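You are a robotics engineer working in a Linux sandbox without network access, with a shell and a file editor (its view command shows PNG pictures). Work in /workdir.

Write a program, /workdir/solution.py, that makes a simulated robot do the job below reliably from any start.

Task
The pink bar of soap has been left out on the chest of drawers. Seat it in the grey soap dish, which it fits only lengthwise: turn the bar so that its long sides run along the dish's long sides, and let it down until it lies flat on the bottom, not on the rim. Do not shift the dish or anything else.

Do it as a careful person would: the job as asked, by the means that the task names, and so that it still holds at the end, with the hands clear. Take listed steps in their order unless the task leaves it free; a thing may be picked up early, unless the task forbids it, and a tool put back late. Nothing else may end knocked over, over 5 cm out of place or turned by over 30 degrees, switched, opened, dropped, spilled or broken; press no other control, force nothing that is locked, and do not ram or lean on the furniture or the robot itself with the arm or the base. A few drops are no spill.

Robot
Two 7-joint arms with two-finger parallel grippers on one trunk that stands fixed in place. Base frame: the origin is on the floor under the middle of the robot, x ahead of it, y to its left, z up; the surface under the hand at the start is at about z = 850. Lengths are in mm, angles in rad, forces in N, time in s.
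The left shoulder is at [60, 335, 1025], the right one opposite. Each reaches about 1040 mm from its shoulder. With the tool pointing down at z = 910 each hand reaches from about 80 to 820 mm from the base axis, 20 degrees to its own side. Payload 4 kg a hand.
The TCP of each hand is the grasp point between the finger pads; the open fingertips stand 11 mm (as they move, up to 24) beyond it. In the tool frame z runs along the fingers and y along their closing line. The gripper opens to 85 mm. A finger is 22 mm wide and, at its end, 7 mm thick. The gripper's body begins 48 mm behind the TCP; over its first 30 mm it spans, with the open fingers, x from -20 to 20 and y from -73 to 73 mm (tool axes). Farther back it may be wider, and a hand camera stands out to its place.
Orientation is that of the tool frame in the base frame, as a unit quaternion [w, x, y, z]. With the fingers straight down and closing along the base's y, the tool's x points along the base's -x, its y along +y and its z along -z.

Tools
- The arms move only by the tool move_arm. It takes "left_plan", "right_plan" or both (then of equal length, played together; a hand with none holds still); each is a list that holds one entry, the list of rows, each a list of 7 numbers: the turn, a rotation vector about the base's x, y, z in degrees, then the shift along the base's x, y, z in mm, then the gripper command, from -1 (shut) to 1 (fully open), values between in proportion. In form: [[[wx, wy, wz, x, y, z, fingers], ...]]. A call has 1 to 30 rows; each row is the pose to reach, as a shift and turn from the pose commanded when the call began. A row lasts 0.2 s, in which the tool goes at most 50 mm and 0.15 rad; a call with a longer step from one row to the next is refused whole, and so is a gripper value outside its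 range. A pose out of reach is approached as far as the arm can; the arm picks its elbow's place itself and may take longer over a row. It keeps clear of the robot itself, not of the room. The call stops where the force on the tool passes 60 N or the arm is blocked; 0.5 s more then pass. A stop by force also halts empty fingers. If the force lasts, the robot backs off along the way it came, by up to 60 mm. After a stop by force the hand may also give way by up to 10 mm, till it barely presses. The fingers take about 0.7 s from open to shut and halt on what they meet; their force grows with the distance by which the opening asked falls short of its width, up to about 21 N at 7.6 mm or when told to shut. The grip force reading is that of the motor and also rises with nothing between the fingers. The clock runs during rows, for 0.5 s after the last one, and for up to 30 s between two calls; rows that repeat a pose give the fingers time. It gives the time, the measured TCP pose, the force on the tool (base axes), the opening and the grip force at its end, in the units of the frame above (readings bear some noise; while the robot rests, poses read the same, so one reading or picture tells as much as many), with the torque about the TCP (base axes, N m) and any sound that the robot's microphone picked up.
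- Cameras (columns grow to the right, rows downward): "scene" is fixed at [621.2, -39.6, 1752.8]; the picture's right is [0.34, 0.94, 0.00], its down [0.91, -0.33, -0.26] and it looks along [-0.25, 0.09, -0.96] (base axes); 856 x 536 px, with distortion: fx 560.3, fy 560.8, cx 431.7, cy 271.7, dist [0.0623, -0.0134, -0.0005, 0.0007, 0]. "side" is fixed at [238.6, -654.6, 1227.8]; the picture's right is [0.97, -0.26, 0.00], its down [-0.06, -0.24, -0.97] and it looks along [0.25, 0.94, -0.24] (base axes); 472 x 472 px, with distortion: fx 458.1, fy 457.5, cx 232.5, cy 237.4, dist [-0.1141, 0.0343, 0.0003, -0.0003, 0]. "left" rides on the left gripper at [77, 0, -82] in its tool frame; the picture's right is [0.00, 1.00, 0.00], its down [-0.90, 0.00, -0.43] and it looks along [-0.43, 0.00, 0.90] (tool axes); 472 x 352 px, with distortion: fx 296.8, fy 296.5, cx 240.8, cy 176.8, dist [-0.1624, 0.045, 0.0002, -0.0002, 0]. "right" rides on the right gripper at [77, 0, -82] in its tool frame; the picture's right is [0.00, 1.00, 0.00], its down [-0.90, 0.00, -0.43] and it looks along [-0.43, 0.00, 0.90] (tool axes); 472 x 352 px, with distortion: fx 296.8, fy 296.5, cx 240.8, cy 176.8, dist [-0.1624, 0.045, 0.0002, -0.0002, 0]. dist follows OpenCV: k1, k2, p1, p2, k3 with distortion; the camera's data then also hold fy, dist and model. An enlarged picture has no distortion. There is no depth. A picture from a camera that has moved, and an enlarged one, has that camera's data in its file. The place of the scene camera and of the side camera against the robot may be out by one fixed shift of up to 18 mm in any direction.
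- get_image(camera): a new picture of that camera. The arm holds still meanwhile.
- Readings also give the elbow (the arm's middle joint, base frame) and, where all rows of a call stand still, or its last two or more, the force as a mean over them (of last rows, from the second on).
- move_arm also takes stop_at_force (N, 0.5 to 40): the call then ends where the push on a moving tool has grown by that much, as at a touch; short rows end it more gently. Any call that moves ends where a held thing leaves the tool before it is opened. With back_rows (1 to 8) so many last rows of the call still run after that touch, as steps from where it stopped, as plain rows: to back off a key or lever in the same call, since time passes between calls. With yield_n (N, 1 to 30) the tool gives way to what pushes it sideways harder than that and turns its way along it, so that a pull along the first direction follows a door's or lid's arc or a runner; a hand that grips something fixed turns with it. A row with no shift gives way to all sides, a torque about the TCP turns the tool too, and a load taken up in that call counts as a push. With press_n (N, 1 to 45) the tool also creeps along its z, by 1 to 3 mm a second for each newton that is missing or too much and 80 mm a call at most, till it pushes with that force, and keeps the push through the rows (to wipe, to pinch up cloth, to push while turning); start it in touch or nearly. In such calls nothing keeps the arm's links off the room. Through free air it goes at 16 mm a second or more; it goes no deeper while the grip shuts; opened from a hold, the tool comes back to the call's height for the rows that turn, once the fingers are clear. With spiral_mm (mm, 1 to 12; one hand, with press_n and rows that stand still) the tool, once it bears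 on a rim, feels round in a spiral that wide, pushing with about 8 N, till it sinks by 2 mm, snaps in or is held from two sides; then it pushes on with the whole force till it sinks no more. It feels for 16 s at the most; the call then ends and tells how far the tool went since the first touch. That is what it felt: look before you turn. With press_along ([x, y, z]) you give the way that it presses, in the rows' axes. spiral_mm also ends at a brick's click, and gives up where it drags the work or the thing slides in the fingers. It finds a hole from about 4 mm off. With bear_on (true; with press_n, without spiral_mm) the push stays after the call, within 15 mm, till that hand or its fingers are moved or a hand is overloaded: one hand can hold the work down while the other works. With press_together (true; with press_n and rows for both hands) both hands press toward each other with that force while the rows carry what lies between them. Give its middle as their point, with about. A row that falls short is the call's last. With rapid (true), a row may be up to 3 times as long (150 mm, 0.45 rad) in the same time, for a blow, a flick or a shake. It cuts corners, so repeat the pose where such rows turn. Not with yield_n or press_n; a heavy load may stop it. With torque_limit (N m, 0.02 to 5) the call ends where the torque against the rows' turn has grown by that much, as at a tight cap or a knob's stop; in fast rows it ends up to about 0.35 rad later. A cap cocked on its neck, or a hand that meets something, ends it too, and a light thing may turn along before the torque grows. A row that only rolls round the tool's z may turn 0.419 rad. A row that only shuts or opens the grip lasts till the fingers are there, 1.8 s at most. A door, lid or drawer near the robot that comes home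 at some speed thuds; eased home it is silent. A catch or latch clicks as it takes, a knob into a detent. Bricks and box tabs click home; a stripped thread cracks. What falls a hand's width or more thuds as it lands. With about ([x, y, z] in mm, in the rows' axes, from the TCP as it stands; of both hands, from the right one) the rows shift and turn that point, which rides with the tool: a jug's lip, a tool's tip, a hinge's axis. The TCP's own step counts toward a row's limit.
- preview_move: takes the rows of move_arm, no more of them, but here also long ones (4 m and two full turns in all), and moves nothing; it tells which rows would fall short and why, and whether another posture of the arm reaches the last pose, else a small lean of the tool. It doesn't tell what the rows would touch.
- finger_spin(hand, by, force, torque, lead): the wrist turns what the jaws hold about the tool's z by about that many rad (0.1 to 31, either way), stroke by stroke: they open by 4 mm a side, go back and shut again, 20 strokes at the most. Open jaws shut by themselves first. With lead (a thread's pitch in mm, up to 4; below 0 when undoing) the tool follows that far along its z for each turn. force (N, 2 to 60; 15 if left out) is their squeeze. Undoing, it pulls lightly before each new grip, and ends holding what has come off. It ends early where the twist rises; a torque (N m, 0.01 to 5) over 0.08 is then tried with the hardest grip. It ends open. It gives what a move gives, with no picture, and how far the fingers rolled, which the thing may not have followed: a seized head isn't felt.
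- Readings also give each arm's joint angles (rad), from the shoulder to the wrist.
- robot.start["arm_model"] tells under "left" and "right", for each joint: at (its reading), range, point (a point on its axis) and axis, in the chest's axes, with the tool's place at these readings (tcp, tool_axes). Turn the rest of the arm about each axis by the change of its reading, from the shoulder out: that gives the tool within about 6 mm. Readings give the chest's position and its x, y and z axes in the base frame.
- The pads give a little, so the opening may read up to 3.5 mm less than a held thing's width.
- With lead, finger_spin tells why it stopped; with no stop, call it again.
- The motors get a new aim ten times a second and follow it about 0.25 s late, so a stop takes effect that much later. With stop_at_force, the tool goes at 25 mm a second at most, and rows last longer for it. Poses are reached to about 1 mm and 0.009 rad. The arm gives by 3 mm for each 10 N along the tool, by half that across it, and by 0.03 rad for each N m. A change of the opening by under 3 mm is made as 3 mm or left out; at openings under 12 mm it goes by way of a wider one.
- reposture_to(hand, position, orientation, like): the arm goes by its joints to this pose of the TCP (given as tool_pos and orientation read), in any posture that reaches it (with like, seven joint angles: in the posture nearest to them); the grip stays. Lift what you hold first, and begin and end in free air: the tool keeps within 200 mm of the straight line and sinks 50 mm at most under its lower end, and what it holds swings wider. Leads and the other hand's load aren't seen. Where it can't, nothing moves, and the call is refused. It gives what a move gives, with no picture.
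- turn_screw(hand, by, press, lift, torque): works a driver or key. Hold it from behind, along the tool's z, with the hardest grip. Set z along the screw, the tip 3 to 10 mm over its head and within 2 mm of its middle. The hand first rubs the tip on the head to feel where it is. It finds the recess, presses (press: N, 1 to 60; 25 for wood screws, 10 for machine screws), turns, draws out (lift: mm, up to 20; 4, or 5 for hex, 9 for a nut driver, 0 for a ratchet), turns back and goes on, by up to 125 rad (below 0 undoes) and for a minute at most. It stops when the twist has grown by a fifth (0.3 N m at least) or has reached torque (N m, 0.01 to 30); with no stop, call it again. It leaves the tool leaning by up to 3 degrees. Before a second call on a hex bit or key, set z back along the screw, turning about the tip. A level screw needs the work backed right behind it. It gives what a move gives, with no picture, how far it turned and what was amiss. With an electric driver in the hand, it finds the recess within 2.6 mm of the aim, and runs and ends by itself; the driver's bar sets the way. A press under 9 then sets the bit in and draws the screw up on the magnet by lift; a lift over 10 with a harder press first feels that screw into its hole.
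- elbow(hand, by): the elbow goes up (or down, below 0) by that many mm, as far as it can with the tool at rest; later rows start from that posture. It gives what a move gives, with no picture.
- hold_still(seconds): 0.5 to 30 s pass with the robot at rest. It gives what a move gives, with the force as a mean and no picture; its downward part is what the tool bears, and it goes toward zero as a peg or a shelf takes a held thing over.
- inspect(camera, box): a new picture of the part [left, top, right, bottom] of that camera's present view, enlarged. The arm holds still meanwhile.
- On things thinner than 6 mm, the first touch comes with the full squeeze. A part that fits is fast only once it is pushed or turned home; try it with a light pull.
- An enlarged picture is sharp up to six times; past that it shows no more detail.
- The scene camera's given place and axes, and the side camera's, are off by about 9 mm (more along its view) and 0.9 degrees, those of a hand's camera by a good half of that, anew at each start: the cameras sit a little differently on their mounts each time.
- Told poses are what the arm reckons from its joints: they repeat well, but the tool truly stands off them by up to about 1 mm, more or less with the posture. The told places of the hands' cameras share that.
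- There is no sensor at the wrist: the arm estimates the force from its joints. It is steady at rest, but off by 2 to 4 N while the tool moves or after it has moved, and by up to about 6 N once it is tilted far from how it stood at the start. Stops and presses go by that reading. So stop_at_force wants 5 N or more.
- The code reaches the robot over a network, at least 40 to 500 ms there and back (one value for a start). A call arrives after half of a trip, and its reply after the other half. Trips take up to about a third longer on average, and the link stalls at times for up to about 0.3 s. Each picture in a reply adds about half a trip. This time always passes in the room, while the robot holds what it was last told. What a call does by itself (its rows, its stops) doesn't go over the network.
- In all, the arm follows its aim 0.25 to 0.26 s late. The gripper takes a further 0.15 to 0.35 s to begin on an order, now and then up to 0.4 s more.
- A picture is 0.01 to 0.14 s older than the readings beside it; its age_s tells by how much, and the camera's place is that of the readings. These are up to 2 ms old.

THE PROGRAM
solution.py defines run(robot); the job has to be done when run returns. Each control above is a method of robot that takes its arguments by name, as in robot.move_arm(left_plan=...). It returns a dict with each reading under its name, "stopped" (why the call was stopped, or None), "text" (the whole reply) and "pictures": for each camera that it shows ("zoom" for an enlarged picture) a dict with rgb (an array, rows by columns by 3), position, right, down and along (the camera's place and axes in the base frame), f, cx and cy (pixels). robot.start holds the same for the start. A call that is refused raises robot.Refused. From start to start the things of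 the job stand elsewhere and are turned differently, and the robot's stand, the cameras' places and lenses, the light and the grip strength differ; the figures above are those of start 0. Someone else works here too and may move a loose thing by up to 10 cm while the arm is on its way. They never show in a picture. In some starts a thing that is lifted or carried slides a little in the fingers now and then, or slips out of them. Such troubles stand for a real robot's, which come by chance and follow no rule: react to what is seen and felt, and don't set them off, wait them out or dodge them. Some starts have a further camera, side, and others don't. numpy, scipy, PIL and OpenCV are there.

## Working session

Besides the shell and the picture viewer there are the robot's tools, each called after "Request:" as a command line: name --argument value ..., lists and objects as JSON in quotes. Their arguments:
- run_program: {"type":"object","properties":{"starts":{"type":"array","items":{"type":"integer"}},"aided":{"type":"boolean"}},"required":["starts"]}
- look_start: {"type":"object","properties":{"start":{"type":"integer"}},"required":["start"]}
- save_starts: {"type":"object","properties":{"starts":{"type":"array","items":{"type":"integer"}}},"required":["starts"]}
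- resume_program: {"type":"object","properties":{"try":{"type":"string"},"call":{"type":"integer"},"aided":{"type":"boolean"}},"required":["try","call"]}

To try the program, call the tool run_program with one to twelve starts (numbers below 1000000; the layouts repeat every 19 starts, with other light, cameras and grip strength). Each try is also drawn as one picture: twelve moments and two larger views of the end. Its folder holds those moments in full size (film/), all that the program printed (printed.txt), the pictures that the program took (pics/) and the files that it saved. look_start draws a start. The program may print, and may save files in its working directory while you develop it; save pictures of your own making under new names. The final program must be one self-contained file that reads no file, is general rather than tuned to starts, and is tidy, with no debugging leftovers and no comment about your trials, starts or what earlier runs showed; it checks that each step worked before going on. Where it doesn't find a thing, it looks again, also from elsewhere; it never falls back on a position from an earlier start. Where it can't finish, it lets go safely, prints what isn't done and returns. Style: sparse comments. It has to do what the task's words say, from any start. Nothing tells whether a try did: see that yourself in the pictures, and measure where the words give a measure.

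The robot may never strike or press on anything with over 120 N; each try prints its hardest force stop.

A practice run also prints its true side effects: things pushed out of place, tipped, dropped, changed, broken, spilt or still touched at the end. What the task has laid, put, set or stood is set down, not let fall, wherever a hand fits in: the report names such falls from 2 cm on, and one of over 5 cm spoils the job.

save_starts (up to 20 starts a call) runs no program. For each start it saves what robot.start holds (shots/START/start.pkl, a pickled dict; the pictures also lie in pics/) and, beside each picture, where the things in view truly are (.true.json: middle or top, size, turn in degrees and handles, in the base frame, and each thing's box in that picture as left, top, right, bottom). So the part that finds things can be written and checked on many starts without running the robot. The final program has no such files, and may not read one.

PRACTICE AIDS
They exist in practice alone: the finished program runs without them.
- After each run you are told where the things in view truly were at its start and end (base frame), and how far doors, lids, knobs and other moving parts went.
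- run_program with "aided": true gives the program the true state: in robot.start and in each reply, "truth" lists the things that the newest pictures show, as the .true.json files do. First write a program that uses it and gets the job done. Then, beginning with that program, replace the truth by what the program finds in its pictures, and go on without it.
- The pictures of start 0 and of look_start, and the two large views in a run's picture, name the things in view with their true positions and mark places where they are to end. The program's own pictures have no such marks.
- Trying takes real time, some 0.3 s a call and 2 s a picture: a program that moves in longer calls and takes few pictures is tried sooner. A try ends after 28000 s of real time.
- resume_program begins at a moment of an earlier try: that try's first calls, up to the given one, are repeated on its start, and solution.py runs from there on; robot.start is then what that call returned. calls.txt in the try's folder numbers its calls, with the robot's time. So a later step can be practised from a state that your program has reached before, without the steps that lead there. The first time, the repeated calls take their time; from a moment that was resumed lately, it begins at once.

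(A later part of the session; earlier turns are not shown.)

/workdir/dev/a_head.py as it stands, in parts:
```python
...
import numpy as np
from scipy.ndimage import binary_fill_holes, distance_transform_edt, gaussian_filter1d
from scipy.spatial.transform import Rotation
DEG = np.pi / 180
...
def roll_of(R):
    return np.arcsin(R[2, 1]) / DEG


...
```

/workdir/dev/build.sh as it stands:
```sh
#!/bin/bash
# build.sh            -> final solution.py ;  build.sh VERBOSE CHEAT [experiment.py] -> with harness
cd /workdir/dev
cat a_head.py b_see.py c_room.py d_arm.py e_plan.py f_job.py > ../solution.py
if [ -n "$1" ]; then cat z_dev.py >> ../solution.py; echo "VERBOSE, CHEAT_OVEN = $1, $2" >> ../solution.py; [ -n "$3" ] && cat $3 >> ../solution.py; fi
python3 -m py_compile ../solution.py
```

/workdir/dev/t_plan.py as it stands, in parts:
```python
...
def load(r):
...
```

Request:
run_program --starts '[76,77,78,79,80,82,83,84,85,86]'

```text
start 76: the program ran to its end; ended at 187 s after 132 calls; force stops 0; side effects: none; picture: runs/037_start76/film.png
truly, at the start (base frame, mm): bar of soap middle [411.0, 73.0, 865.0], turned -3.0 degrees; soap dish middle [670.0, 33.0, 862.0], turned -91.0 degrees; mini oven temperature dial middle [383.0, 159.0, 1042.0], turned to -0.0 degrees (shut 0.0, open 270.0); mini oven door middle [397.0, 379.0, 993.0], turned to -0.0 degrees (shut 0.0, open 88.0); mini oven timer dial middle [383.0, 159.0, 944.0], turned to 0.0 degrees (shut 0.0, open 270.0); polymer clay bear middle [451.0, -106.0, 857.0], turned -100.0 degrees; small baking tin middle [450.0, -71.0, 857.0], turned 90.0 degrees; polymer clay heart middle [449.0, -36.0, 857.0], turned -100.0 degrees; dial middle [650.0, -201.0, 898.0], turned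 to 0.0 degrees (shut 0.0, open 355.0); kitchen timer middle [650.0, -201.0, 867.0], turned -90.0 degrees
truly, at the end (base frame, mm): bar of soap middle [670.0, 33.0, 874.0], turned -91.0 degrees; soap dish middle [670.0, 33.0, 862.0], turned -91.0 degrees; mini oven plug middle [838.0, -50.0, 1050.0], turned -90.0 degrees; dial middle [650.0, -201.0, 898.0], turned to 0.0 degrees (shut 0.0, open 355.0); mini oven door middle [397.0, 379.0, 993.0], turned to -0.0 degrees (shut 0.0, open 88.0); kitchen timer middle [650.0, -201.0, 867.0], turned -90.0 degrees; mini oven temperature dial middle [383.0, 159.0, 1042.0], turned to -0.0 degrees (shut 0.0, open 270.0); polymer clay bear middle [451.0, -106.0, 857.0], turned -100.0 degrees; small baking tin middle [450.0, -71.0, 857.0], turned 90.0 degrees; mini oven cord middle [793.0, 23.0, 890.0]; polymer clay heart middle [449.0, -36.0, 857.0], turned -100.0 degrees; mini oven timer dial middle [383.0, 159.0, 944.0], turned to 0.0 degrees (shut 0.0, open 270.0)
truly, parts that move: mini oven temperature dial turns from 0 (shut) to 270 (open) degrees: -0 at the start, -0 to -0 on the way, -0 at the end; mini oven door turns from 0 (shut) to 88 (open) degrees: -0 at the start, -0 to -0 on the way, -0 at the end; mini oven timer dial turns from 0 (shut) to 270 (open) degrees: 0 at the start, 0 to 0 on the way, 0 at the end; dial turns from 0 (shut) to 355 (open) degrees: 0 at the start, 0 to 0 on the way, 0 at the end; top chest drawer slides from 0 (shut) to 393 (open) mm: 0 at the start, 0 to 0 on the way, 0 at the end; second chest drawer slides from 0 (shut) to 393 (open) mm: 0 at the start, 0 to 0 on the way, 0 at the end
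  slide t63 w 75.6
  pick t99 w 53.1
  seat t118 w 58.8
  slide t165 w 70.5
The bar of soap lies flat in the dish.
cpu 40

start 77: the program ran to its end; ended at 76 s after 62 calls; force stops 0; side effects: none; picture: runs/037_start77/film.png
truly, at the start (base frame, mm): bar of soap middle [376.0, 55.0, 865.0], turned 75.0 degrees; soap dish middle [557.0, 0.0, 862.0], turned 143.0 degrees; mini oven temperature dial middle [383.0, 158.0, 1042.0], turned to -0.0 degrees (shut 0.0, open 270.0); mini oven timer dial middle [383.0, 158.0, 944.0], turned to 0.0 degrees (shut 0.0, open 270.0); mini oven door middle [397.0, 379.0, 993.0], turned to -0.0 degrees (shut 0.0, open 88.0); polymer clay bear middle [381.0, -135.0, 857.0], turned -100.0 degrees; polymer clay heart middle [379.0, -65.0, 857.0], turned -100.0 degrees; small baking tin middle [380.0, -100.0, 857.0], turned 90.0 degrees; dial middle [580.0, -230.0, 898.0], turned to 0.0 degrees (shut 0.0, open 355.0); kitchen timer middle [580.0, -230.0, 867.0], turned -90.0 degrees
truly, at the end (base frame, mm): bar of soap middle [559.0, 1.0, 874.0], turned 143.0 degrees; soap dish middle [557.0, 0.0, 862.0], turned 143.0 degrees; mini oven door middle [397.0, 379.0, 993.0], turned to -0.0 degrees (shut 0.0, open 88.0); dial middle [580.0, -230.0, 898.0], turned to 0.0 degrees (shut 0.0, open 355.0); kitchen timer middle [580.0, -230.0, 867.0], turned -90.0 degrees; polymer clay bear middle [381.0, -135.0, 857.0], turned -100.0 degrees; mini oven temperature dial middle [383.0, 158.0, 1042.0], turned to -0.0 degrees (shut 0.0, open 270.0); small baking tin middle [380.0, -100.0, 857.0], turned 90.0 degrees; polymer clay heart middle [379.0, -65.0, 857.0], turned -100.0 degrees; mini oven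 timer dial middle [383.0, 158.0, 944.0], turned to 0.0 degrees (shut 0.0, open 270.0); mini oven cord middle [793.0, 22.0, 890.0]
truly, parts that move: mini oven temperature dial turns from 0 (shut) to 270 (open) degrees: -0 at the start, -0 to -0 on the way, -0 at the end; mini oven timer dial turns from 0 (shut) to 270 (open) degrees: 0 at the start, 0 to 0 on the way, 0 at the end; mini oven door turns from 0 (shut) to 88 (open) degrees: -0 at the start, -0 to -0 on the way, -0 at the end; dial turns from 0 (shut) to 355 (open) degrees: 0 at the start, 0 to 0 on the way, 0 at the end; top chest drawer slides from 0 (shut) to 393 (open) mm: 0 at the start, 0 to 0 on the way, 0 at the end; second chest drawer slides from 0 (shut) to 393 (open) mm: 0 at the start, 0 to 0 on the way, 0 at the end
  pick t40 w 54.4
  seat t55 w 59.5
The bar of soap lies flat in the dish.
cpu 14

start 78: the program ran to its end; ended at 188 s after 131 calls; force stops 0; side effects: none; picture: runs/037_start78/film.png
truly, at the start (base frame, mm): bar of soap middle [477.0, 73.0, 865.0], turned -100.0 degrees; soap dish middle [641.0, -68.0, 862.0], turned 154.0 degrees; mini oven temperature dial middle [383.0, 158.0, 1042.0], turned to -0.0 degrees (shut 0.0, open 270.0); mini oven timer dial middle [383.0, 158.0, 944.0], turned to 0.0 degrees (shut 0.0, open 270.0); mini oven door middle [397.0, 379.0, 993.0], turned to -0.0 degrees (shut 0.0, open 88.0); polymer clay bear middle [483.0, -135.0, 857.0], turned -100.0 degrees; small baking tin middle [482.0, -100.0, 857.0], turned 90.0 degrees; polymer clay heart middle [481.0, -65.0, 857.0], turned -100.0 degrees; dial middle [682.0, -230.0, 898.0], turned to 0.0 degrees (shut 0.0, open 355.0)
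truly, at the end (base frame, mm): bar of soap middle [640.0, -69.0, 874.0], turned 153.0 degrees; soap dish middle [641.0, -68.0, 862.0], turned 154.0 degrees; mini oven door middle [397.0, 379.0, 993.0], turned to -0.0 degrees (shut 0.0, open 88.0); dial middle [682.0, -230.0, 898.0], turned to 0.0 degrees (shut 0.0, open 355.0); kitchen timer middle [682.0, -230.0, 867.0], turned -90.0 degrees; mini oven plug middle [838.0, -50.0, 1050.0], turned -90.0 degrees; mini oven temperature dial middle [383.0, 158.0, 1042.0], turned to -0.0 degrees (shut 0.0, open 270.0); polymer clay bear middle [483.0, -135.0, 857.0], turned -100.0 degrees; small baking tin middle [482.0, -100.0, 857.0], turned 90.0 degrees; polymer clay heart middle [481.0, -65.0, 857.0], turned -100.0 degrees; mini oven timer dial middle [383.0, 158.0, 944.0], turned to 0.0 degrees (shut 0.0, open 270.0); mini oven cord middle [793.0, 22.0, 890.0]
truly, parts that move: mini oven temperature dial turns from 0 (shut) to 270 (open) degrees: -0 at the start, -0 to -0 on the way, -0 at the end; mini oven timer dial turns from 0 (shut) to 270 (open) degrees: 0 at the start, 0 to 0 on the way, 0 at the end; mini oven door turns from 0 (shut) to 88 (open) degrees: -0 at the start, -0 to -0 on the way, -0 at the end; dial turns from 0 (shut) to 355 (open) degrees: 0 at the start, 0 to 0 on the way, 0 at the end; top chest drawer slides from 0 (shut) to 393 (open) mm: 0 at the start, 0 to 0 on the way, 0 at the end; second chest drawer slides from 0 (shut) to 393 (open) mm: 0 at the start, 0 to 0 on the way, 0 at the end
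  pick t38 w 53.3
  seat t56 w 59.8
  slide t106 w 70.6
  slide t160 w 70.6
The bar of soap lies flat in the dish.
cpu 25

start 79: the program ran to its end; ended at 72 s after 57 calls; force stops 0; side effects: none; picture: runs/037_start79/film.png
truly, at the start (base frame, mm): bar of soap middle [605.0, 115.0, 865.0], turned -74.0 degrees; soap dish middle [753.0, -148.0, 862.0], turned 149.0 degrees; mini oven temperature dial middle [383.0, 209.0, 1042.0], turned to -0.0 degrees (shut 0.0, open 270.0); mini oven timer dial middle [383.0, 209.0, 944.0], turned to 0.0 degrees (shut 0.0, open 270.0); polymer clay bear middle [421.0, -85.0, 857.0], turned -100.0 degrees; dial middle [620.0, -180.0, 898.0], turned to 0.0 degrees (shut 0.0, open 355.0); small baking tin middle [420.0, -50.0, 857.0], turned 90.0 degrees; polymer clay heart middle [419.0, -15.0, 857.0], turned -100.0 degrees; kitchen timer middle [620.0, -180.0, 867.0], turned -90.0 degrees; mini oven door middle [397.0, 429.0, 993.0], turned to -0.0 degrees (shut 0.0, open 88.0)
truly, at the end (base frame, mm): bar of soap middle [755.0, -145.0, 874.0], turned 149.0 degrees; soap dish middle [753.0, -148.0, 862.0], turned 149.0 degrees; mini oven door middle [397.0, 429.0, 993.0], turned to -0.0 degrees (shut 0.0, open 88.0); mini oven temperature dial middle [383.0, 209.0, 1042.0], turned to -0.0 degrees (shut 0.0, open 270.0); dial middle [620.0, -180.0, 898.0], turned to 0.0 degrees (shut 0.0, open 355.0); kitchen timer middle [620.0, -180.0, 867.0], turned -90.0 degrees; mini oven timer dial middle [383.0, 209.0, 944.0], turned to 0.0 degrees (shut 0.0, open 270.0); plug middle [779.0, -500.0, 873.0], turned -90.0 degrees; mini oven plug middle [838.0, 0.0, 1050.0], turned -90.0 degrees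; tap spout middle [704.0, -720.0, 1130.0], turned to 0.0 degrees (shut 0.0, open 60.0); hot tap middle [782.0, -656.0, 931.0], turned to 0.0 degrees (shut 0.0, open 85.0)
truly, parts that move: mini oven temperature dial turns from 0 (shut) to 270 (open) degrees: -0 at the start, -0 to -0 on the way, -0 at the end; mini oven timer dial turns from 0 (shut) to 270 (open) degrees: 0 at the start, 0 to 0 on the way, 0 at the end; dial turns from 0 (shut) to 355 (open) degrees: 0 at the start, 0 to 0 on the way, 0 at the end; mini oven door turns from 0 (shut) to 88 (open) degrees: -0 at the start, -0 to -0 on the way, -0 at the end; tap spout turns from 0 (shut) to 60 (open) degrees: 0 at the start, 0 to 0 on the way, 0 at the end; hot tap turns from 0 (shut) to 85 (open) degrees: 0 at the start, 0 to 0 on the way, 0 at the end; top chest drawer slides from 0 (shut) to 393 (open) mm: 0 at the start, 0 to 0 on the way, 0 at the end; second chest drawer slides from 0 (shut) to 393 (open) mm: 0 at the start, 0 to 0 on the way, 0 at the end
  pick t34 w 53.2
  seat t53 w 58.8
The bar of soap lies flat in the dish.
cpu 14

start 80: the program ran to its end; ended at 74 s after 55 calls; force stops 0; side effects: none; picture: runs/037_start80/film.png
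truly, at the start (base frame, mm): bar of soap middle [449.0, 93.0, 865.0], turned -20.0 degrees; soap dish middle [586.0, -57.0, 862.0], turned -31.0 degrees; mini oven temperature dial middle [383.0, 209.0, 1042.0], turned to -0.0 degrees (shut 0.0, open 270.0); mini oven timer dial middle [383.0, 209.0, 944.0], turned to 0.0 degrees (shut 0.0, open 270.0); dial middle [591.0, -180.0, 898.0], turned to 0.0 degrees (shut 0.0, open 355.0); polymer clay bear middle [392.0, -85.0, 857.0], turned -100.0 degrees; small baking tin middle [391.0, -50.0, 857.0], turned 90.0 degrees; kitchen timer middle [591.0, -180.0, 867.0], turned -90.0 degrees; mini oven door middle [397.0, 429.0, 993.0], turned to -0.0 degrees (shut 0.0, open 88.0); polymer clay heart middle [390.0, -15.0, 857.0], turned -100.0 degrees
truly, at the end (base frame, mm): bar of soap middle [585.0, -57.0, 874.0], turned -31.0 degrees; soap dish middle [586.0, -57.0, 862.0], turned -31.0 degrees; dial middle [591.0, -180.0, 898.0], turned to 0.0 degrees (shut 0.0, open 355.0); mini oven door middle [397.0, 429.0, 993.0], turned to -0.0 degrees (shut 0.0, open 88.0); mini oven temperature dial middle [383.0, 209.0, 1042.0], turned to -0.0 degrees (shut 0.0, open 270.0); kitchen timer middle [591.0, -180.0, 867.0], turned -90.0 degrees; polymer clay bear middle [392.0, -85.0, 857.0], turned -100.0 degrees; mini oven timer dial middle [383.0, 209.0, 944.0], turned to 0.0 degrees (shut 0.0, open 270.0); mini oven plug middle [838.0, 0.0, 1050.0], turned -90.0 degrees; small baking tin middle [391.0, -50.0, 857.0], turned 90.0 degrees; polymer clay heart middle [390.0, -15.0, 857.0], turned -100.0 degrees
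truly, parts that move: mini oven temperature dial turns from 0 (shut) to 270 (open) degrees: -0 at the start, -0 to -0 on the way, -0 at the end; mini oven timer dial turns from 0 (shut) to 270 (open) degrees: 0 at the start, 0 to 0 on the way, 0 at the end; dial turns from 0 (shut) to 355 (open) degrees: 0 at the start, 0 to 0 on the way, 0 at the end; mini oven door turns from 0 (shut) to 88 (open) degrees: -0 at the start, -0 to -0 on the way, -0 at the end; top chest drawer slides from 0 (shut) to 393 (open) mm: 0 at the start, 0 to 0 on the way, 0 at the end; second chest drawer slides from 0 (shut) to 393 (open) mm: 0 at the start, 0 to 0 on the way, 0 at the end
  pick t40 w 54.5
  seat t54 w 59.7
The bar of soap lies flat in the dish.
cpu 13

start 82: the program ran to its end; ended at 86 s after 79 calls; force stops 0; side effects: none; picture: runs/037_start82/film.png
truly, at the start (base frame, mm): bar of soap middle [562.0, 324.0, 865.0], turned 73.0 degrees; soap dish middle [660.0, 150.0, 862.0], turned 90.0 degrees; mini oven temperature dial middle [432.0, 409.0, 1042.0], turned to -0.0 degrees (shut 0.0, open 270.0); mini oven timer dial middle [432.0, 409.0, 944.0], turned to 0.0 degrees (shut 0.0, open 270.0); polymer clay bear middle [531.0, 115.0, 857.0], turned -100.0 degrees; small baking tin middle [530.0, 150.0, 857.0], turned 90.0 degrees; polymer clay heart middle [529.0, 185.0, 857.0], turned -100.0 degrees; mini oven door middle [447.0, 629.0, 993.0], turned to -0.0 degrees (shut 0.0, open 88.0); dial middle [730.0, 20.0, 898.0], turned to 0.0 degrees (shut 0.0, open 355.0); kitchen timer middle [730.0, 20.0, 867.0], turned -90.0 degrees
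truly, at the end (base frame, mm): bar of soap middle [662.0, 150.0, 874.0], turned 90.0 degrees; soap dish middle [660.0, 150.0, 862.0], turned 90.0 degrees; mini oven temperature dial middle [432.0, 409.0, 1042.0], turned to -0.0 degrees (shut 0.0, open 270.0); dial middle [730.0, 20.0, 898.0], turned to 0.0 degrees (shut 0.0, open 355.0); kitchen timer middle [730.0, 20.0, 867.0], turned -90.0 degrees; mini oven timer dial middle [432.0, 409.0, 944.0], turned to 0.0 degrees (shut 0.0, open 270.0); polymer clay bear middle [531.0, 115.0, 857.0], turned -100.0 degrees; small baking tin middle [530.0, 150.0, 857.0], turned 90.0 degrees; mini oven plug middle [888.0, 200.0, 1050.0], turned -90.0 degrees; polymer clay heart middle [529.0, 185.0, 857.0], turned -100.0 degrees; mini oven door middle [447.0, 629.0, 993.0], turned to -0.0 degrees (shut 0.0, open 88.0)
truly, parts that move: mini oven temperature dial turns from 0 (shut) to 270 (open) degrees: -0 at the start, -0 to -0 on the way, -0 at the end; mini oven timer dial turns from 0 (shut) to 270 (open) degrees: 0 at the start, 0 to 0 on the way, 0 at the end; mini oven door turns from 0 (shut) to 88 (open) degrees: -0 at the start, -0 to -0 on the way, -0 at the end; dial turns from 0 (shut) to 355 (open) degrees: 0 at the start, 0 to 0 on the way, 0 at the end; top chest drawer slides from 0 (shut) to 393 (open) mm: 0 at the start, 0 to 0 on the way, 0 at the end; second chest drawer slides from 0 (shut) to 393 (open) mm: 0 at the start, 0 to 0 on the way, 0 at the end
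  pick t24 w 70.0
Setback: the bar is no longer where it was.
  let_go t26 w 70.4
  pick t58 w 54.1
  seat t70 w 59.5
The bar of soap lies flat in the dish.
cpu 20

start 83: the program ran to its end; ended at 172 s after 123 calls; force stops 0; side effects: none; picture: runs/037_start83/film.png
truly, at the start (base frame, mm): bar of soap middle [561.0, 178.0, 865.0], turned -20.0 degrees; soap dish middle [555.0, 44.0, 862.0], turned 106.0 degrees; mini oven temperature dial middle [383.0, 259.0, 1042.0], turned to -0.0 degrees (shut 0.0, open 270.0); mini oven timer dial middle [383.0, 259.0, 944.0], turned to 0.0 degrees (shut 0.0, open 270.0); mini oven door middle [397.0, 479.0, 993.0], turned to -0.0 degrees (shut 0.0, open 88.0); polymer clay bear middle [390.0, -35.0, 857.0], turned -100.0 degrees; small baking tin middle [389.0, 0.0, 857.0], turned 90.0 degrees; polymer clay heart middle [388.0, 35.0, 857.0], turned -100.0 degrees; dial middle [589.0, -130.0, 898.0], turned to 0.0 degrees (shut 0.0, open 355.0); kitchen timer middle [589.0, -130.0, 867.0], turned -90.0 degrees
truly, at the end (base frame, mm): bar of soap middle [555.0, 44.0, 874.0], turned -73.0 degrees; soap dish middle [555.0, 44.0, 862.0], turned 106.0 degrees; mini oven temperature dial middle [383.0, 259.0, 1042.0], turned to -0.0 degrees (shut 0.0, open 270.0); dial middle [589.0, -130.0, 898.0], turned to 0.0 degrees (shut 0.0, open 355.0); mini oven door middle [397.0, 479.0, 993.0], turned to -0.0 degrees (shut 0.0, open 88.0); kitchen timer middle [589.0, -130.0, 867.0], turned -90.0 degrees; polymer clay bear middle [390.0, -35.0, 857.0], turned -100.0 degrees; mini oven timer dial middle [383.0, 259.0, 944.0], turned to 0.0 degrees (shut 0.0, open 270.0); small baking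 tin middle [389.0, 0.0, 857.0], turned 90.0 degrees; polymer clay heart middle [388.0, 35.0, 857.0], turned -100.0 degrees; mini oven plug middle [838.0, 50.0, 1050.0], turned -90.0 degrees
truly, parts that move: mini oven temperature dial turns from 0 (shut) to 270 (open) degrees: -0 at the start, -0 to -0 on the way, -0 at the end; mini oven timer dial turns from 0 (shut) to 270 (open) degrees: 0 at the start, 0 to 0 on the way, 0 at the end; mini oven door turns from 0 (shut) to 88 (open) degrees: -0 at the start, -0 to -0 on the way, -0 at the end; dial turns from 0 (shut) to 355 (open) degrees: 0 at the start, 0 to 0 on the way, 0 at the end; top chest drawer slides from 0 (shut) to 393 (open) mm: 0 at the start, 0 to 0 on the way, 0 at the end; second chest drawer slides from 0 (shut) to 393 (open) mm: 0 at the start, 0 to 0 on the way, 0 at the end
  slide t64 w 76.3
  pick t100 w 53.9
  seat t111 w 59.2
  slide t154 w 70.4
The bar of soap lies flat in the dish.
cpu 40

start 84: the program ran to its end; ended at 153 s after 90 calls; force stops 0; side effects: none; picture: runs/037_start84/film.png
truly, at the start (base frame, mm): bar of soap middle [537.0, 277.0, 865.0], turned 14.0 degrees; soap dish middle [653.0, 100.0, 862.0], turned 90.0 degrees; mini oven temperature dial middle [383.0, 359.0, 1042.0], turned to -0.0 degrees (shut 0.0, open 270.0); mini oven timer dial middle [383.0, 359.0, 944.0], turned to 0.0 degrees (shut 0.0, open 270.0); polymer clay bear middle [524.0, 65.0, 857.0], turned -100.0 degrees; small baking tin middle [523.0, 100.0, 857.0], turned 90.0 degrees; polymer clay heart middle [522.0, 135.0, 857.0], turned -100.0 degrees; mini oven door middle [397.0, 579.0, 993.0], turned to -0.0 degrees (shut 0.0, open 88.0); dial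 middle [723.0, -30.0, 898.0], turned to 0.0 degrees (shut 0.0, open 355.0); kitchen timer middle [723.0, -30.0, 867.0], turned -90.0 degrees
truly, at the end (base frame, mm): bar of soap middle [654.0, 100.0, 874.0], turned 90.0 degrees; soap dish middle [652.0, 100.0, 862.0], turned 90.0 degrees; mini oven temperature dial middle [383.0, 359.0, 1042.0], turned to -0.0 degrees (shut 0.0, open 270.0); dial middle [723.0, -30.0, 898.0], turned to 0.0 degrees (shut 0.0, open 355.0); mini oven timer dial middle [383.0, 359.0, 944.0], turned to 0.0 degrees (shut 0.0, open 270.0); kitchen timer middle [723.0, -30.0, 867.0], turned -90.0 degrees; mini oven door middle [397.0, 579.0, 993.0], turned to -0.0 degrees (shut 0.0, open 88.0); mini oven plug middle [838.0, 150.0, 1050.0], turned -90.0 degrees; polymer clay bear middle [524.0, 65.0, 857.0], turned -100.0 degrees; small baking tin middle [523.0, 100.0, 857.0], turned 90.0 degrees; polymer clay heart middle [522.0, 135.0, 857.0], turned -100.0 degrees; mini oven cord middle [793.0, 222.0, 890.0]; plug middle [779.0, -350.0, 873.0], turned -90.0 degrees
truly, parts that move: mini oven temperature dial turns from 0 (shut) to 270 (open) degrees: -0 at the start, -0 to -0 on the way, -0 at the end; mini oven timer dial turns from 0 (shut) to 270 (open) degrees: 0 at the start, 0 to 0 on the way, 0 at the end; mini oven door turns from 0 (shut) to 88 (open) degrees: -0 at the start, -0 to -0 on the way, -0 at the end; dial turns from 0 (shut) to 355 (open) degrees: 0 at the start, 0 to 0 on the way, 0 at the end; top chest drawer slides from 0 (shut) to 393 (open) mm: 0 at the start, 0 to 0 on the way, 0 at the end; second chest drawer slides from 0 (shut) to 393 (open) mm: 0 at the start, 0 to 0 on the way, 0 at the end
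  slide t70 w 76.3
  pick t116 w 53.2
  seat t133 w 59.1
The bar of soap lies flat in the dish.
cpu 40

start 85: the program ran to its end; ended at 117 s after 89 calls; force stops 0; side effects: none; picture: runs/037_start85/film.png
truly, at the start (base frame, mm): bar of soap middle [667.0, 71.0, 865.0], turned -17.0 degrees; soap dish middle [652.0, -50.0, 862.0], turned 90.0 degrees; mini oven temperature dial middle [383.0, 208.0, 1042.0], turned to -0.0 degrees (shut 0.0, open 270.0); mini oven timer dial middle [383.0, 208.0, 944.0], turned to 0.0 degrees (shut 0.0, open 270.0); mini oven door middle [397.0, 429.0, 993.0], turned to -0.0 degrees (shut 0.0, open 88.0); polymer clay bear middle [523.0, -85.0, 857.0], turned -100.0 degrees; small baking tin middle [522.0, -50.0, 857.0], turned 90.0 degrees; polymer clay heart middle [521.0, -15.0, 857.0], turned -100.0 degrees
truly, at the end (base frame, mm): bar of soap middle [652.0, -51.0, 874.0], turned -90.0 degrees; soap dish middle [652.0, -50.0, 862.0], turned 90.0 degrees; mini oven door middle [397.0, 429.0, 993.0], turned to -0.0 degrees (shut 0.0, open 88.0); dial middle [722.0, -180.0, 898.0], turned to 0.0 degrees (shut 0.0, open 355.0); mini oven temperature dial middle [383.0, 208.0, 1042.0], turned to -0.0 degrees (shut 0.0, open 270.0); kitchen timer middle [722.0, -180.0, 867.0], turned -90.0 degrees; mini oven plug middle [838.0, 0.0, 1050.0], turned -90.0 degrees; polymer clay bear middle [523.0, -85.0, 857.0], turned -100.0 degrees; small baking tin middle [522.0, -50.0, 857.0], turned 90.0 degrees; mini oven timer dial middle [383.0, 208.0, 944.0], turned to 0.0 degrees (shut 0.0, open 270.0); polymer clay heart middle [521.0, -15.0, 857.0], turned -100.0 degrees; mini oven cord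 middle [793.0, 72.0, 890.0]
truly, parts that move: mini oven temperature dial turns from 0 (shut) to 270 (open) degrees: -0 at the start, -0 to -0 on the way, -0 at the end; mini oven timer dial turns from 0 (shut) to 270 (open) degrees: 0 at the start, 0 to 0 on the way, 0 at the end; mini oven door turns from 0 (shut) to 88 (open) degrees: -0 at the start, -0 to -0 on the way, -0 at the end; dial turns from 0 (shut) to 355 (open) degrees: 0 at the start, 0 to 0 on the way, 0 at the end; top chest drawer slides from 0 (shut) to 393 (open) mm: 0 at the start, 0 to 0 on the way, 0 at the end; second chest drawer slides from 0 (shut) to 393 (open) mm: 0 at the start, 0 to 0 on the way, 0 at the end
  pick t36 w 54.8
  seat t51 w 59.2
  slide t99 w 70.0
The bar of soap lies flat in the dish.
cpu 19

start 86: the program ran to its end; ended at 73 s after 63 calls; force stops 0; side effects: none; picture: runs/037_start86/film.png
truly, at the start (base frame, mm): bar of soap middle [424.0, 156.0, 865.0], turned 100.0 degrees; soap dish middle [578.0, -8.0, 862.0], turned 142.0 degrees; mini oven temperature dial middle [333.0, 258.0, 1042.0], turned to -0.0 degrees (shut 0.0, open 270.0); mini oven timer dial middle [333.0, 258.0, 944.0], turned to 0.0 degrees (shut 0.0, open 270.0); dial middle [570.0, -130.0, 898.0], turned to 0.0 degrees (shut 0.0, open 355.0); kitchen timer middle [570.0, -130.0, 867.0], turned -90.0 degrees; polymer clay bear middle [371.0, -35.0, 857.0], turned -100.0 degrees; small baking tin middle [370.0, 0.0, 857.0], turned 90.0 degrees; polymer clay heart middle [369.0, 35.0, 857.0], turned -100.0 degrees; mini oven door middle [347.0, 479.0, 993.0], turned to -0.0 degrees (shut 0.0, open 88.0); mini oven plug middle [788.0, 50.0, 1050.0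], turned -90.0 degrees; top chest drawer middle [460.0, 250.0, 721.0], slid to 0.0 (shut 0.0, open 393.0); mini oven cord middle [743.0, 122.0, 890.0]
truly, at the end (base frame, mm): bar of soap middle [581.0, -5.0, 874.0], turned 141.0 degrees; soap dish middle [578.0, -8.0, 862.0], turned 142.0 degrees; mini oven temperature dial middle [333.0, 258.0, 1042.0], turned to -0.0 degrees (shut 0.0, open 270.0); mini oven door middle [347.0, 479.0, 993.0], turned to -0.0 degrees (shut 0.0, open 88.0); dial middle [570.0, -130.0, 898.0], turned to 0.0 degrees (shut 0.0, open 355.0); kitchen timer middle [570.0, -130.0, 867.0], turned -90.0 degrees; mini oven timer dial middle [333.0, 258.0, 944.0], turned to 0.0 degrees (shut 0.0, open 270.0); mini oven plug middle [788.0, 50.0, 1050.0], turned -90.0 degrees; polymer clay bear middle [371.0, -35.0, 857.0], turned -100.0 degrees; small baking tin middle [370.0, 0.0, 857.0], turned 90.0 degrees; polymer clay heart middle [369.0, 35.0, 857.0], turned -100.0 degrees
truly, parts that move: mini oven temperature dial turns from 0 (shut) to 270 (open) degrees: -0 at the start, -0 to -0 on the way, -0 at the end; mini oven timer dial turns from 0 (shut) to 270 (open) degrees: 0 at the start, 0 to 0 on the way, 0 at the end; dial turns from 0 (shut) to 355 (open) degrees: 0 at the start, 0 to 0 on the way, 0 at the end; mini oven door turns from 0 (shut) to 88 (open) degrees: -0 at the start, -0 to -0 on the way, -0 at the end; top chest drawer slides from 0 (shut) to 393 (open) mm: 0 at the start, 0 to 0 on the way, 0 at the end; second chest drawer slides from 0 (shut) to 393 (open) mm: 0 at the start, 0 to 0 on the way, 0 at the end
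  pick t40 w 53.3
  seat t52 w 59.3
The bar of soap lies flat in the dish.
cpu 14
```

View /workdir/runs/037_start78/film.png

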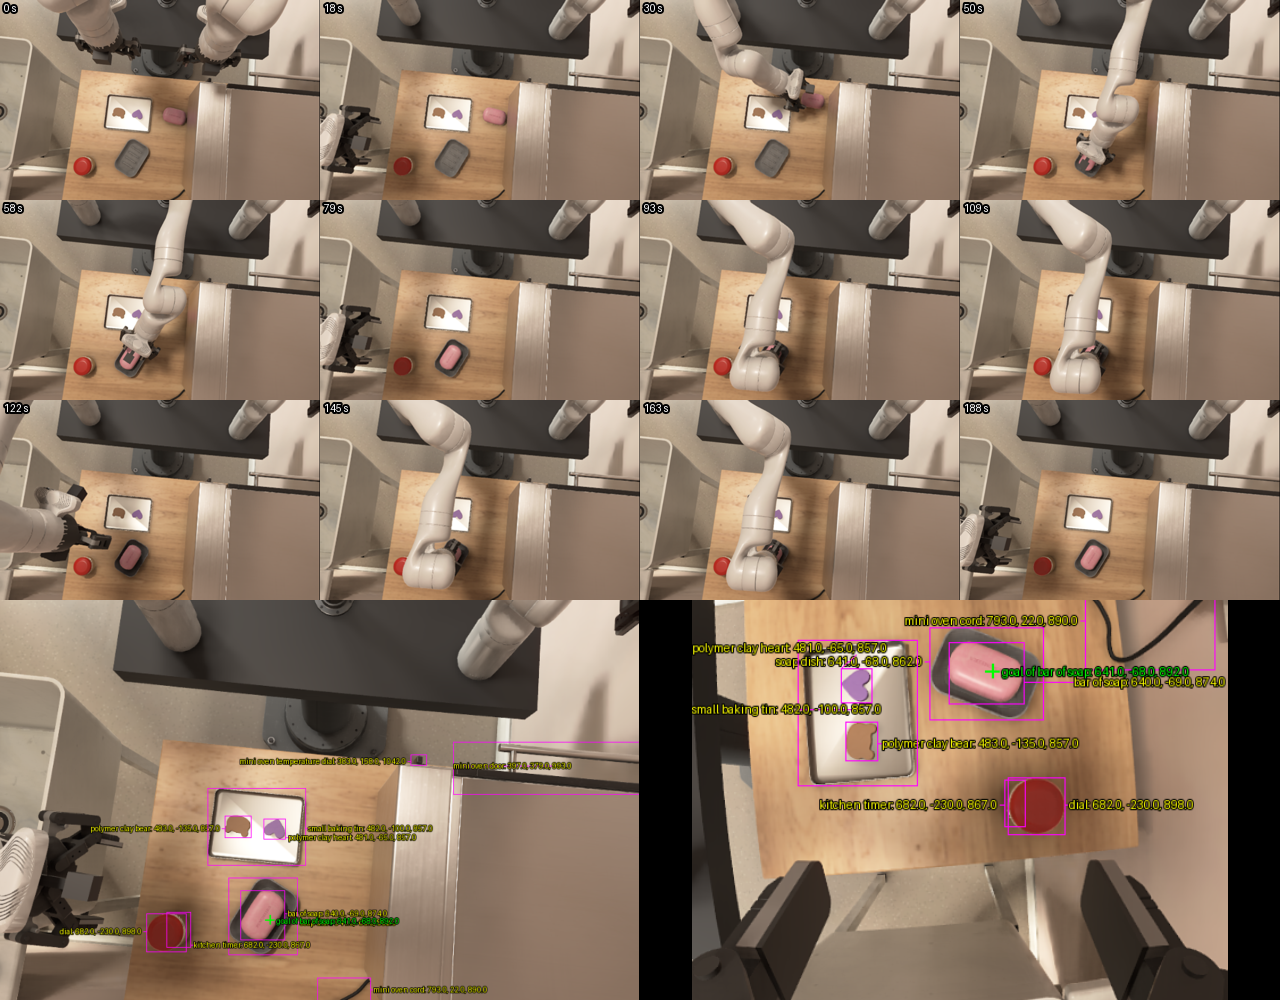

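```bash
cd /workdir/dev && sed -i 's/import binary_fill_holes, distance/import distance/' a_head.py && ./build.sh && cp ../solution.py safe_v2.py && tail -22 ../solution.py && python3 - <<'E'
import sys; sys.path.insert(0,'/workdir/dev')
from t_plan import *
L=pickle.load(open('/workdir/runs/037_start78/log.pkl','rb'))
for l in L:
    for n,ok,p,m in l.get('fits',[]):
        if 'bar' in n: print(l['tag'],ok,p[0],'roll %.1f'%(roll_of(p[1])*np.sign(p[1][0,0])),'pitch %.1f'%(np.arcsin(p[1][2,0])/DEG), 'held' if l['held'] is not None else '')
E
```

```text
                self.detours += 1
                self.set_down()
        else:
            self.slide(planner.settles if planner.from_dish(self.bar[0][None]) < -10 else planner.drags)
        self.rise()
        self.sight(self.picture(), SOAP, self.bar[0])
        return False


def run(robot):
    job = Job(robot)
    for _ in range(12):
        try:
            if job.step():
                print('The bar of soap lies flat in the dish.')
                return
        except (Setback, robot.Refused) as why:
            print(f'Setback: {why}.')
            with contextlib.suppress(robot.Refused):
                job.let_go()
    print('Not done: the bar of soap was not seen lying flat in the dish.')

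rightz7 True [470.2  67.1 865. ] roll -0.4 pitch -0.0 
rightz12 True [474.8  71.6 864.9] roll 4.0 pitch -0.2 
rightz22 True [416.9  60.6 864.8] roll -2.8 pitch 0.2 
rightz27 True [417.   60.1 865.1] roll -3.1 pitch 0.1 
right30 True [417.3  60.4 865.1] roll -3.5 pitch 0.3 
right36 True [639.2 -70.6 902.6] roll -5.5 pitch -0.5 held
rightz43 True [637.8 -71.  877.1] roll 2.2 pitch 0.1 
rightz49 True [637.2 -72.  876.5] roll 2.3 pitch -0.1 
rightz54 True [638.  -72.6 875.9] roll 2.7 pitch 0.2 
rightz59 True [638.  -72.5 875.5] roll 2.6 pitch -0.1 
rightz66 True [637.7 -71.  876.2] roll 4.8 pitch -0.0 
right69 True [637.6 -71.2 876.4] roll 4.6 pitch 0.2 
rightz78 True [637.9 -71.4 875.9] roll 7.3 pitch 0.4 
rightz85 True [637.4 -72.4 875.5] roll 7.1 pitch 0.2 
rightz90 True [637.9 -73.  875.4] roll 7.4 pitch 0.1 
rightz95 True [637.9 -72.7 874.9] roll 7.2 pitch -0.0 
rightz102 True [637.7 -71.6 875.6] roll 7.6 pitch 0.0 
right105 True [637.9 -71.9 875.8] roll 6.3 pitch 0.1 
rightz113 True [638.3 -68.4 876. ] roll -4.9 pitch 0.2 
rightz120 True [637.9 -68.8 875.6] roll -5.2 pitch -0.3 
rightz125 True [638.4 -69.1 875.3] roll -5.1 pitch -0.1 
rightz130 True [638.6 -69.  875. ] roll -5.8 pitch -0.1 
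```

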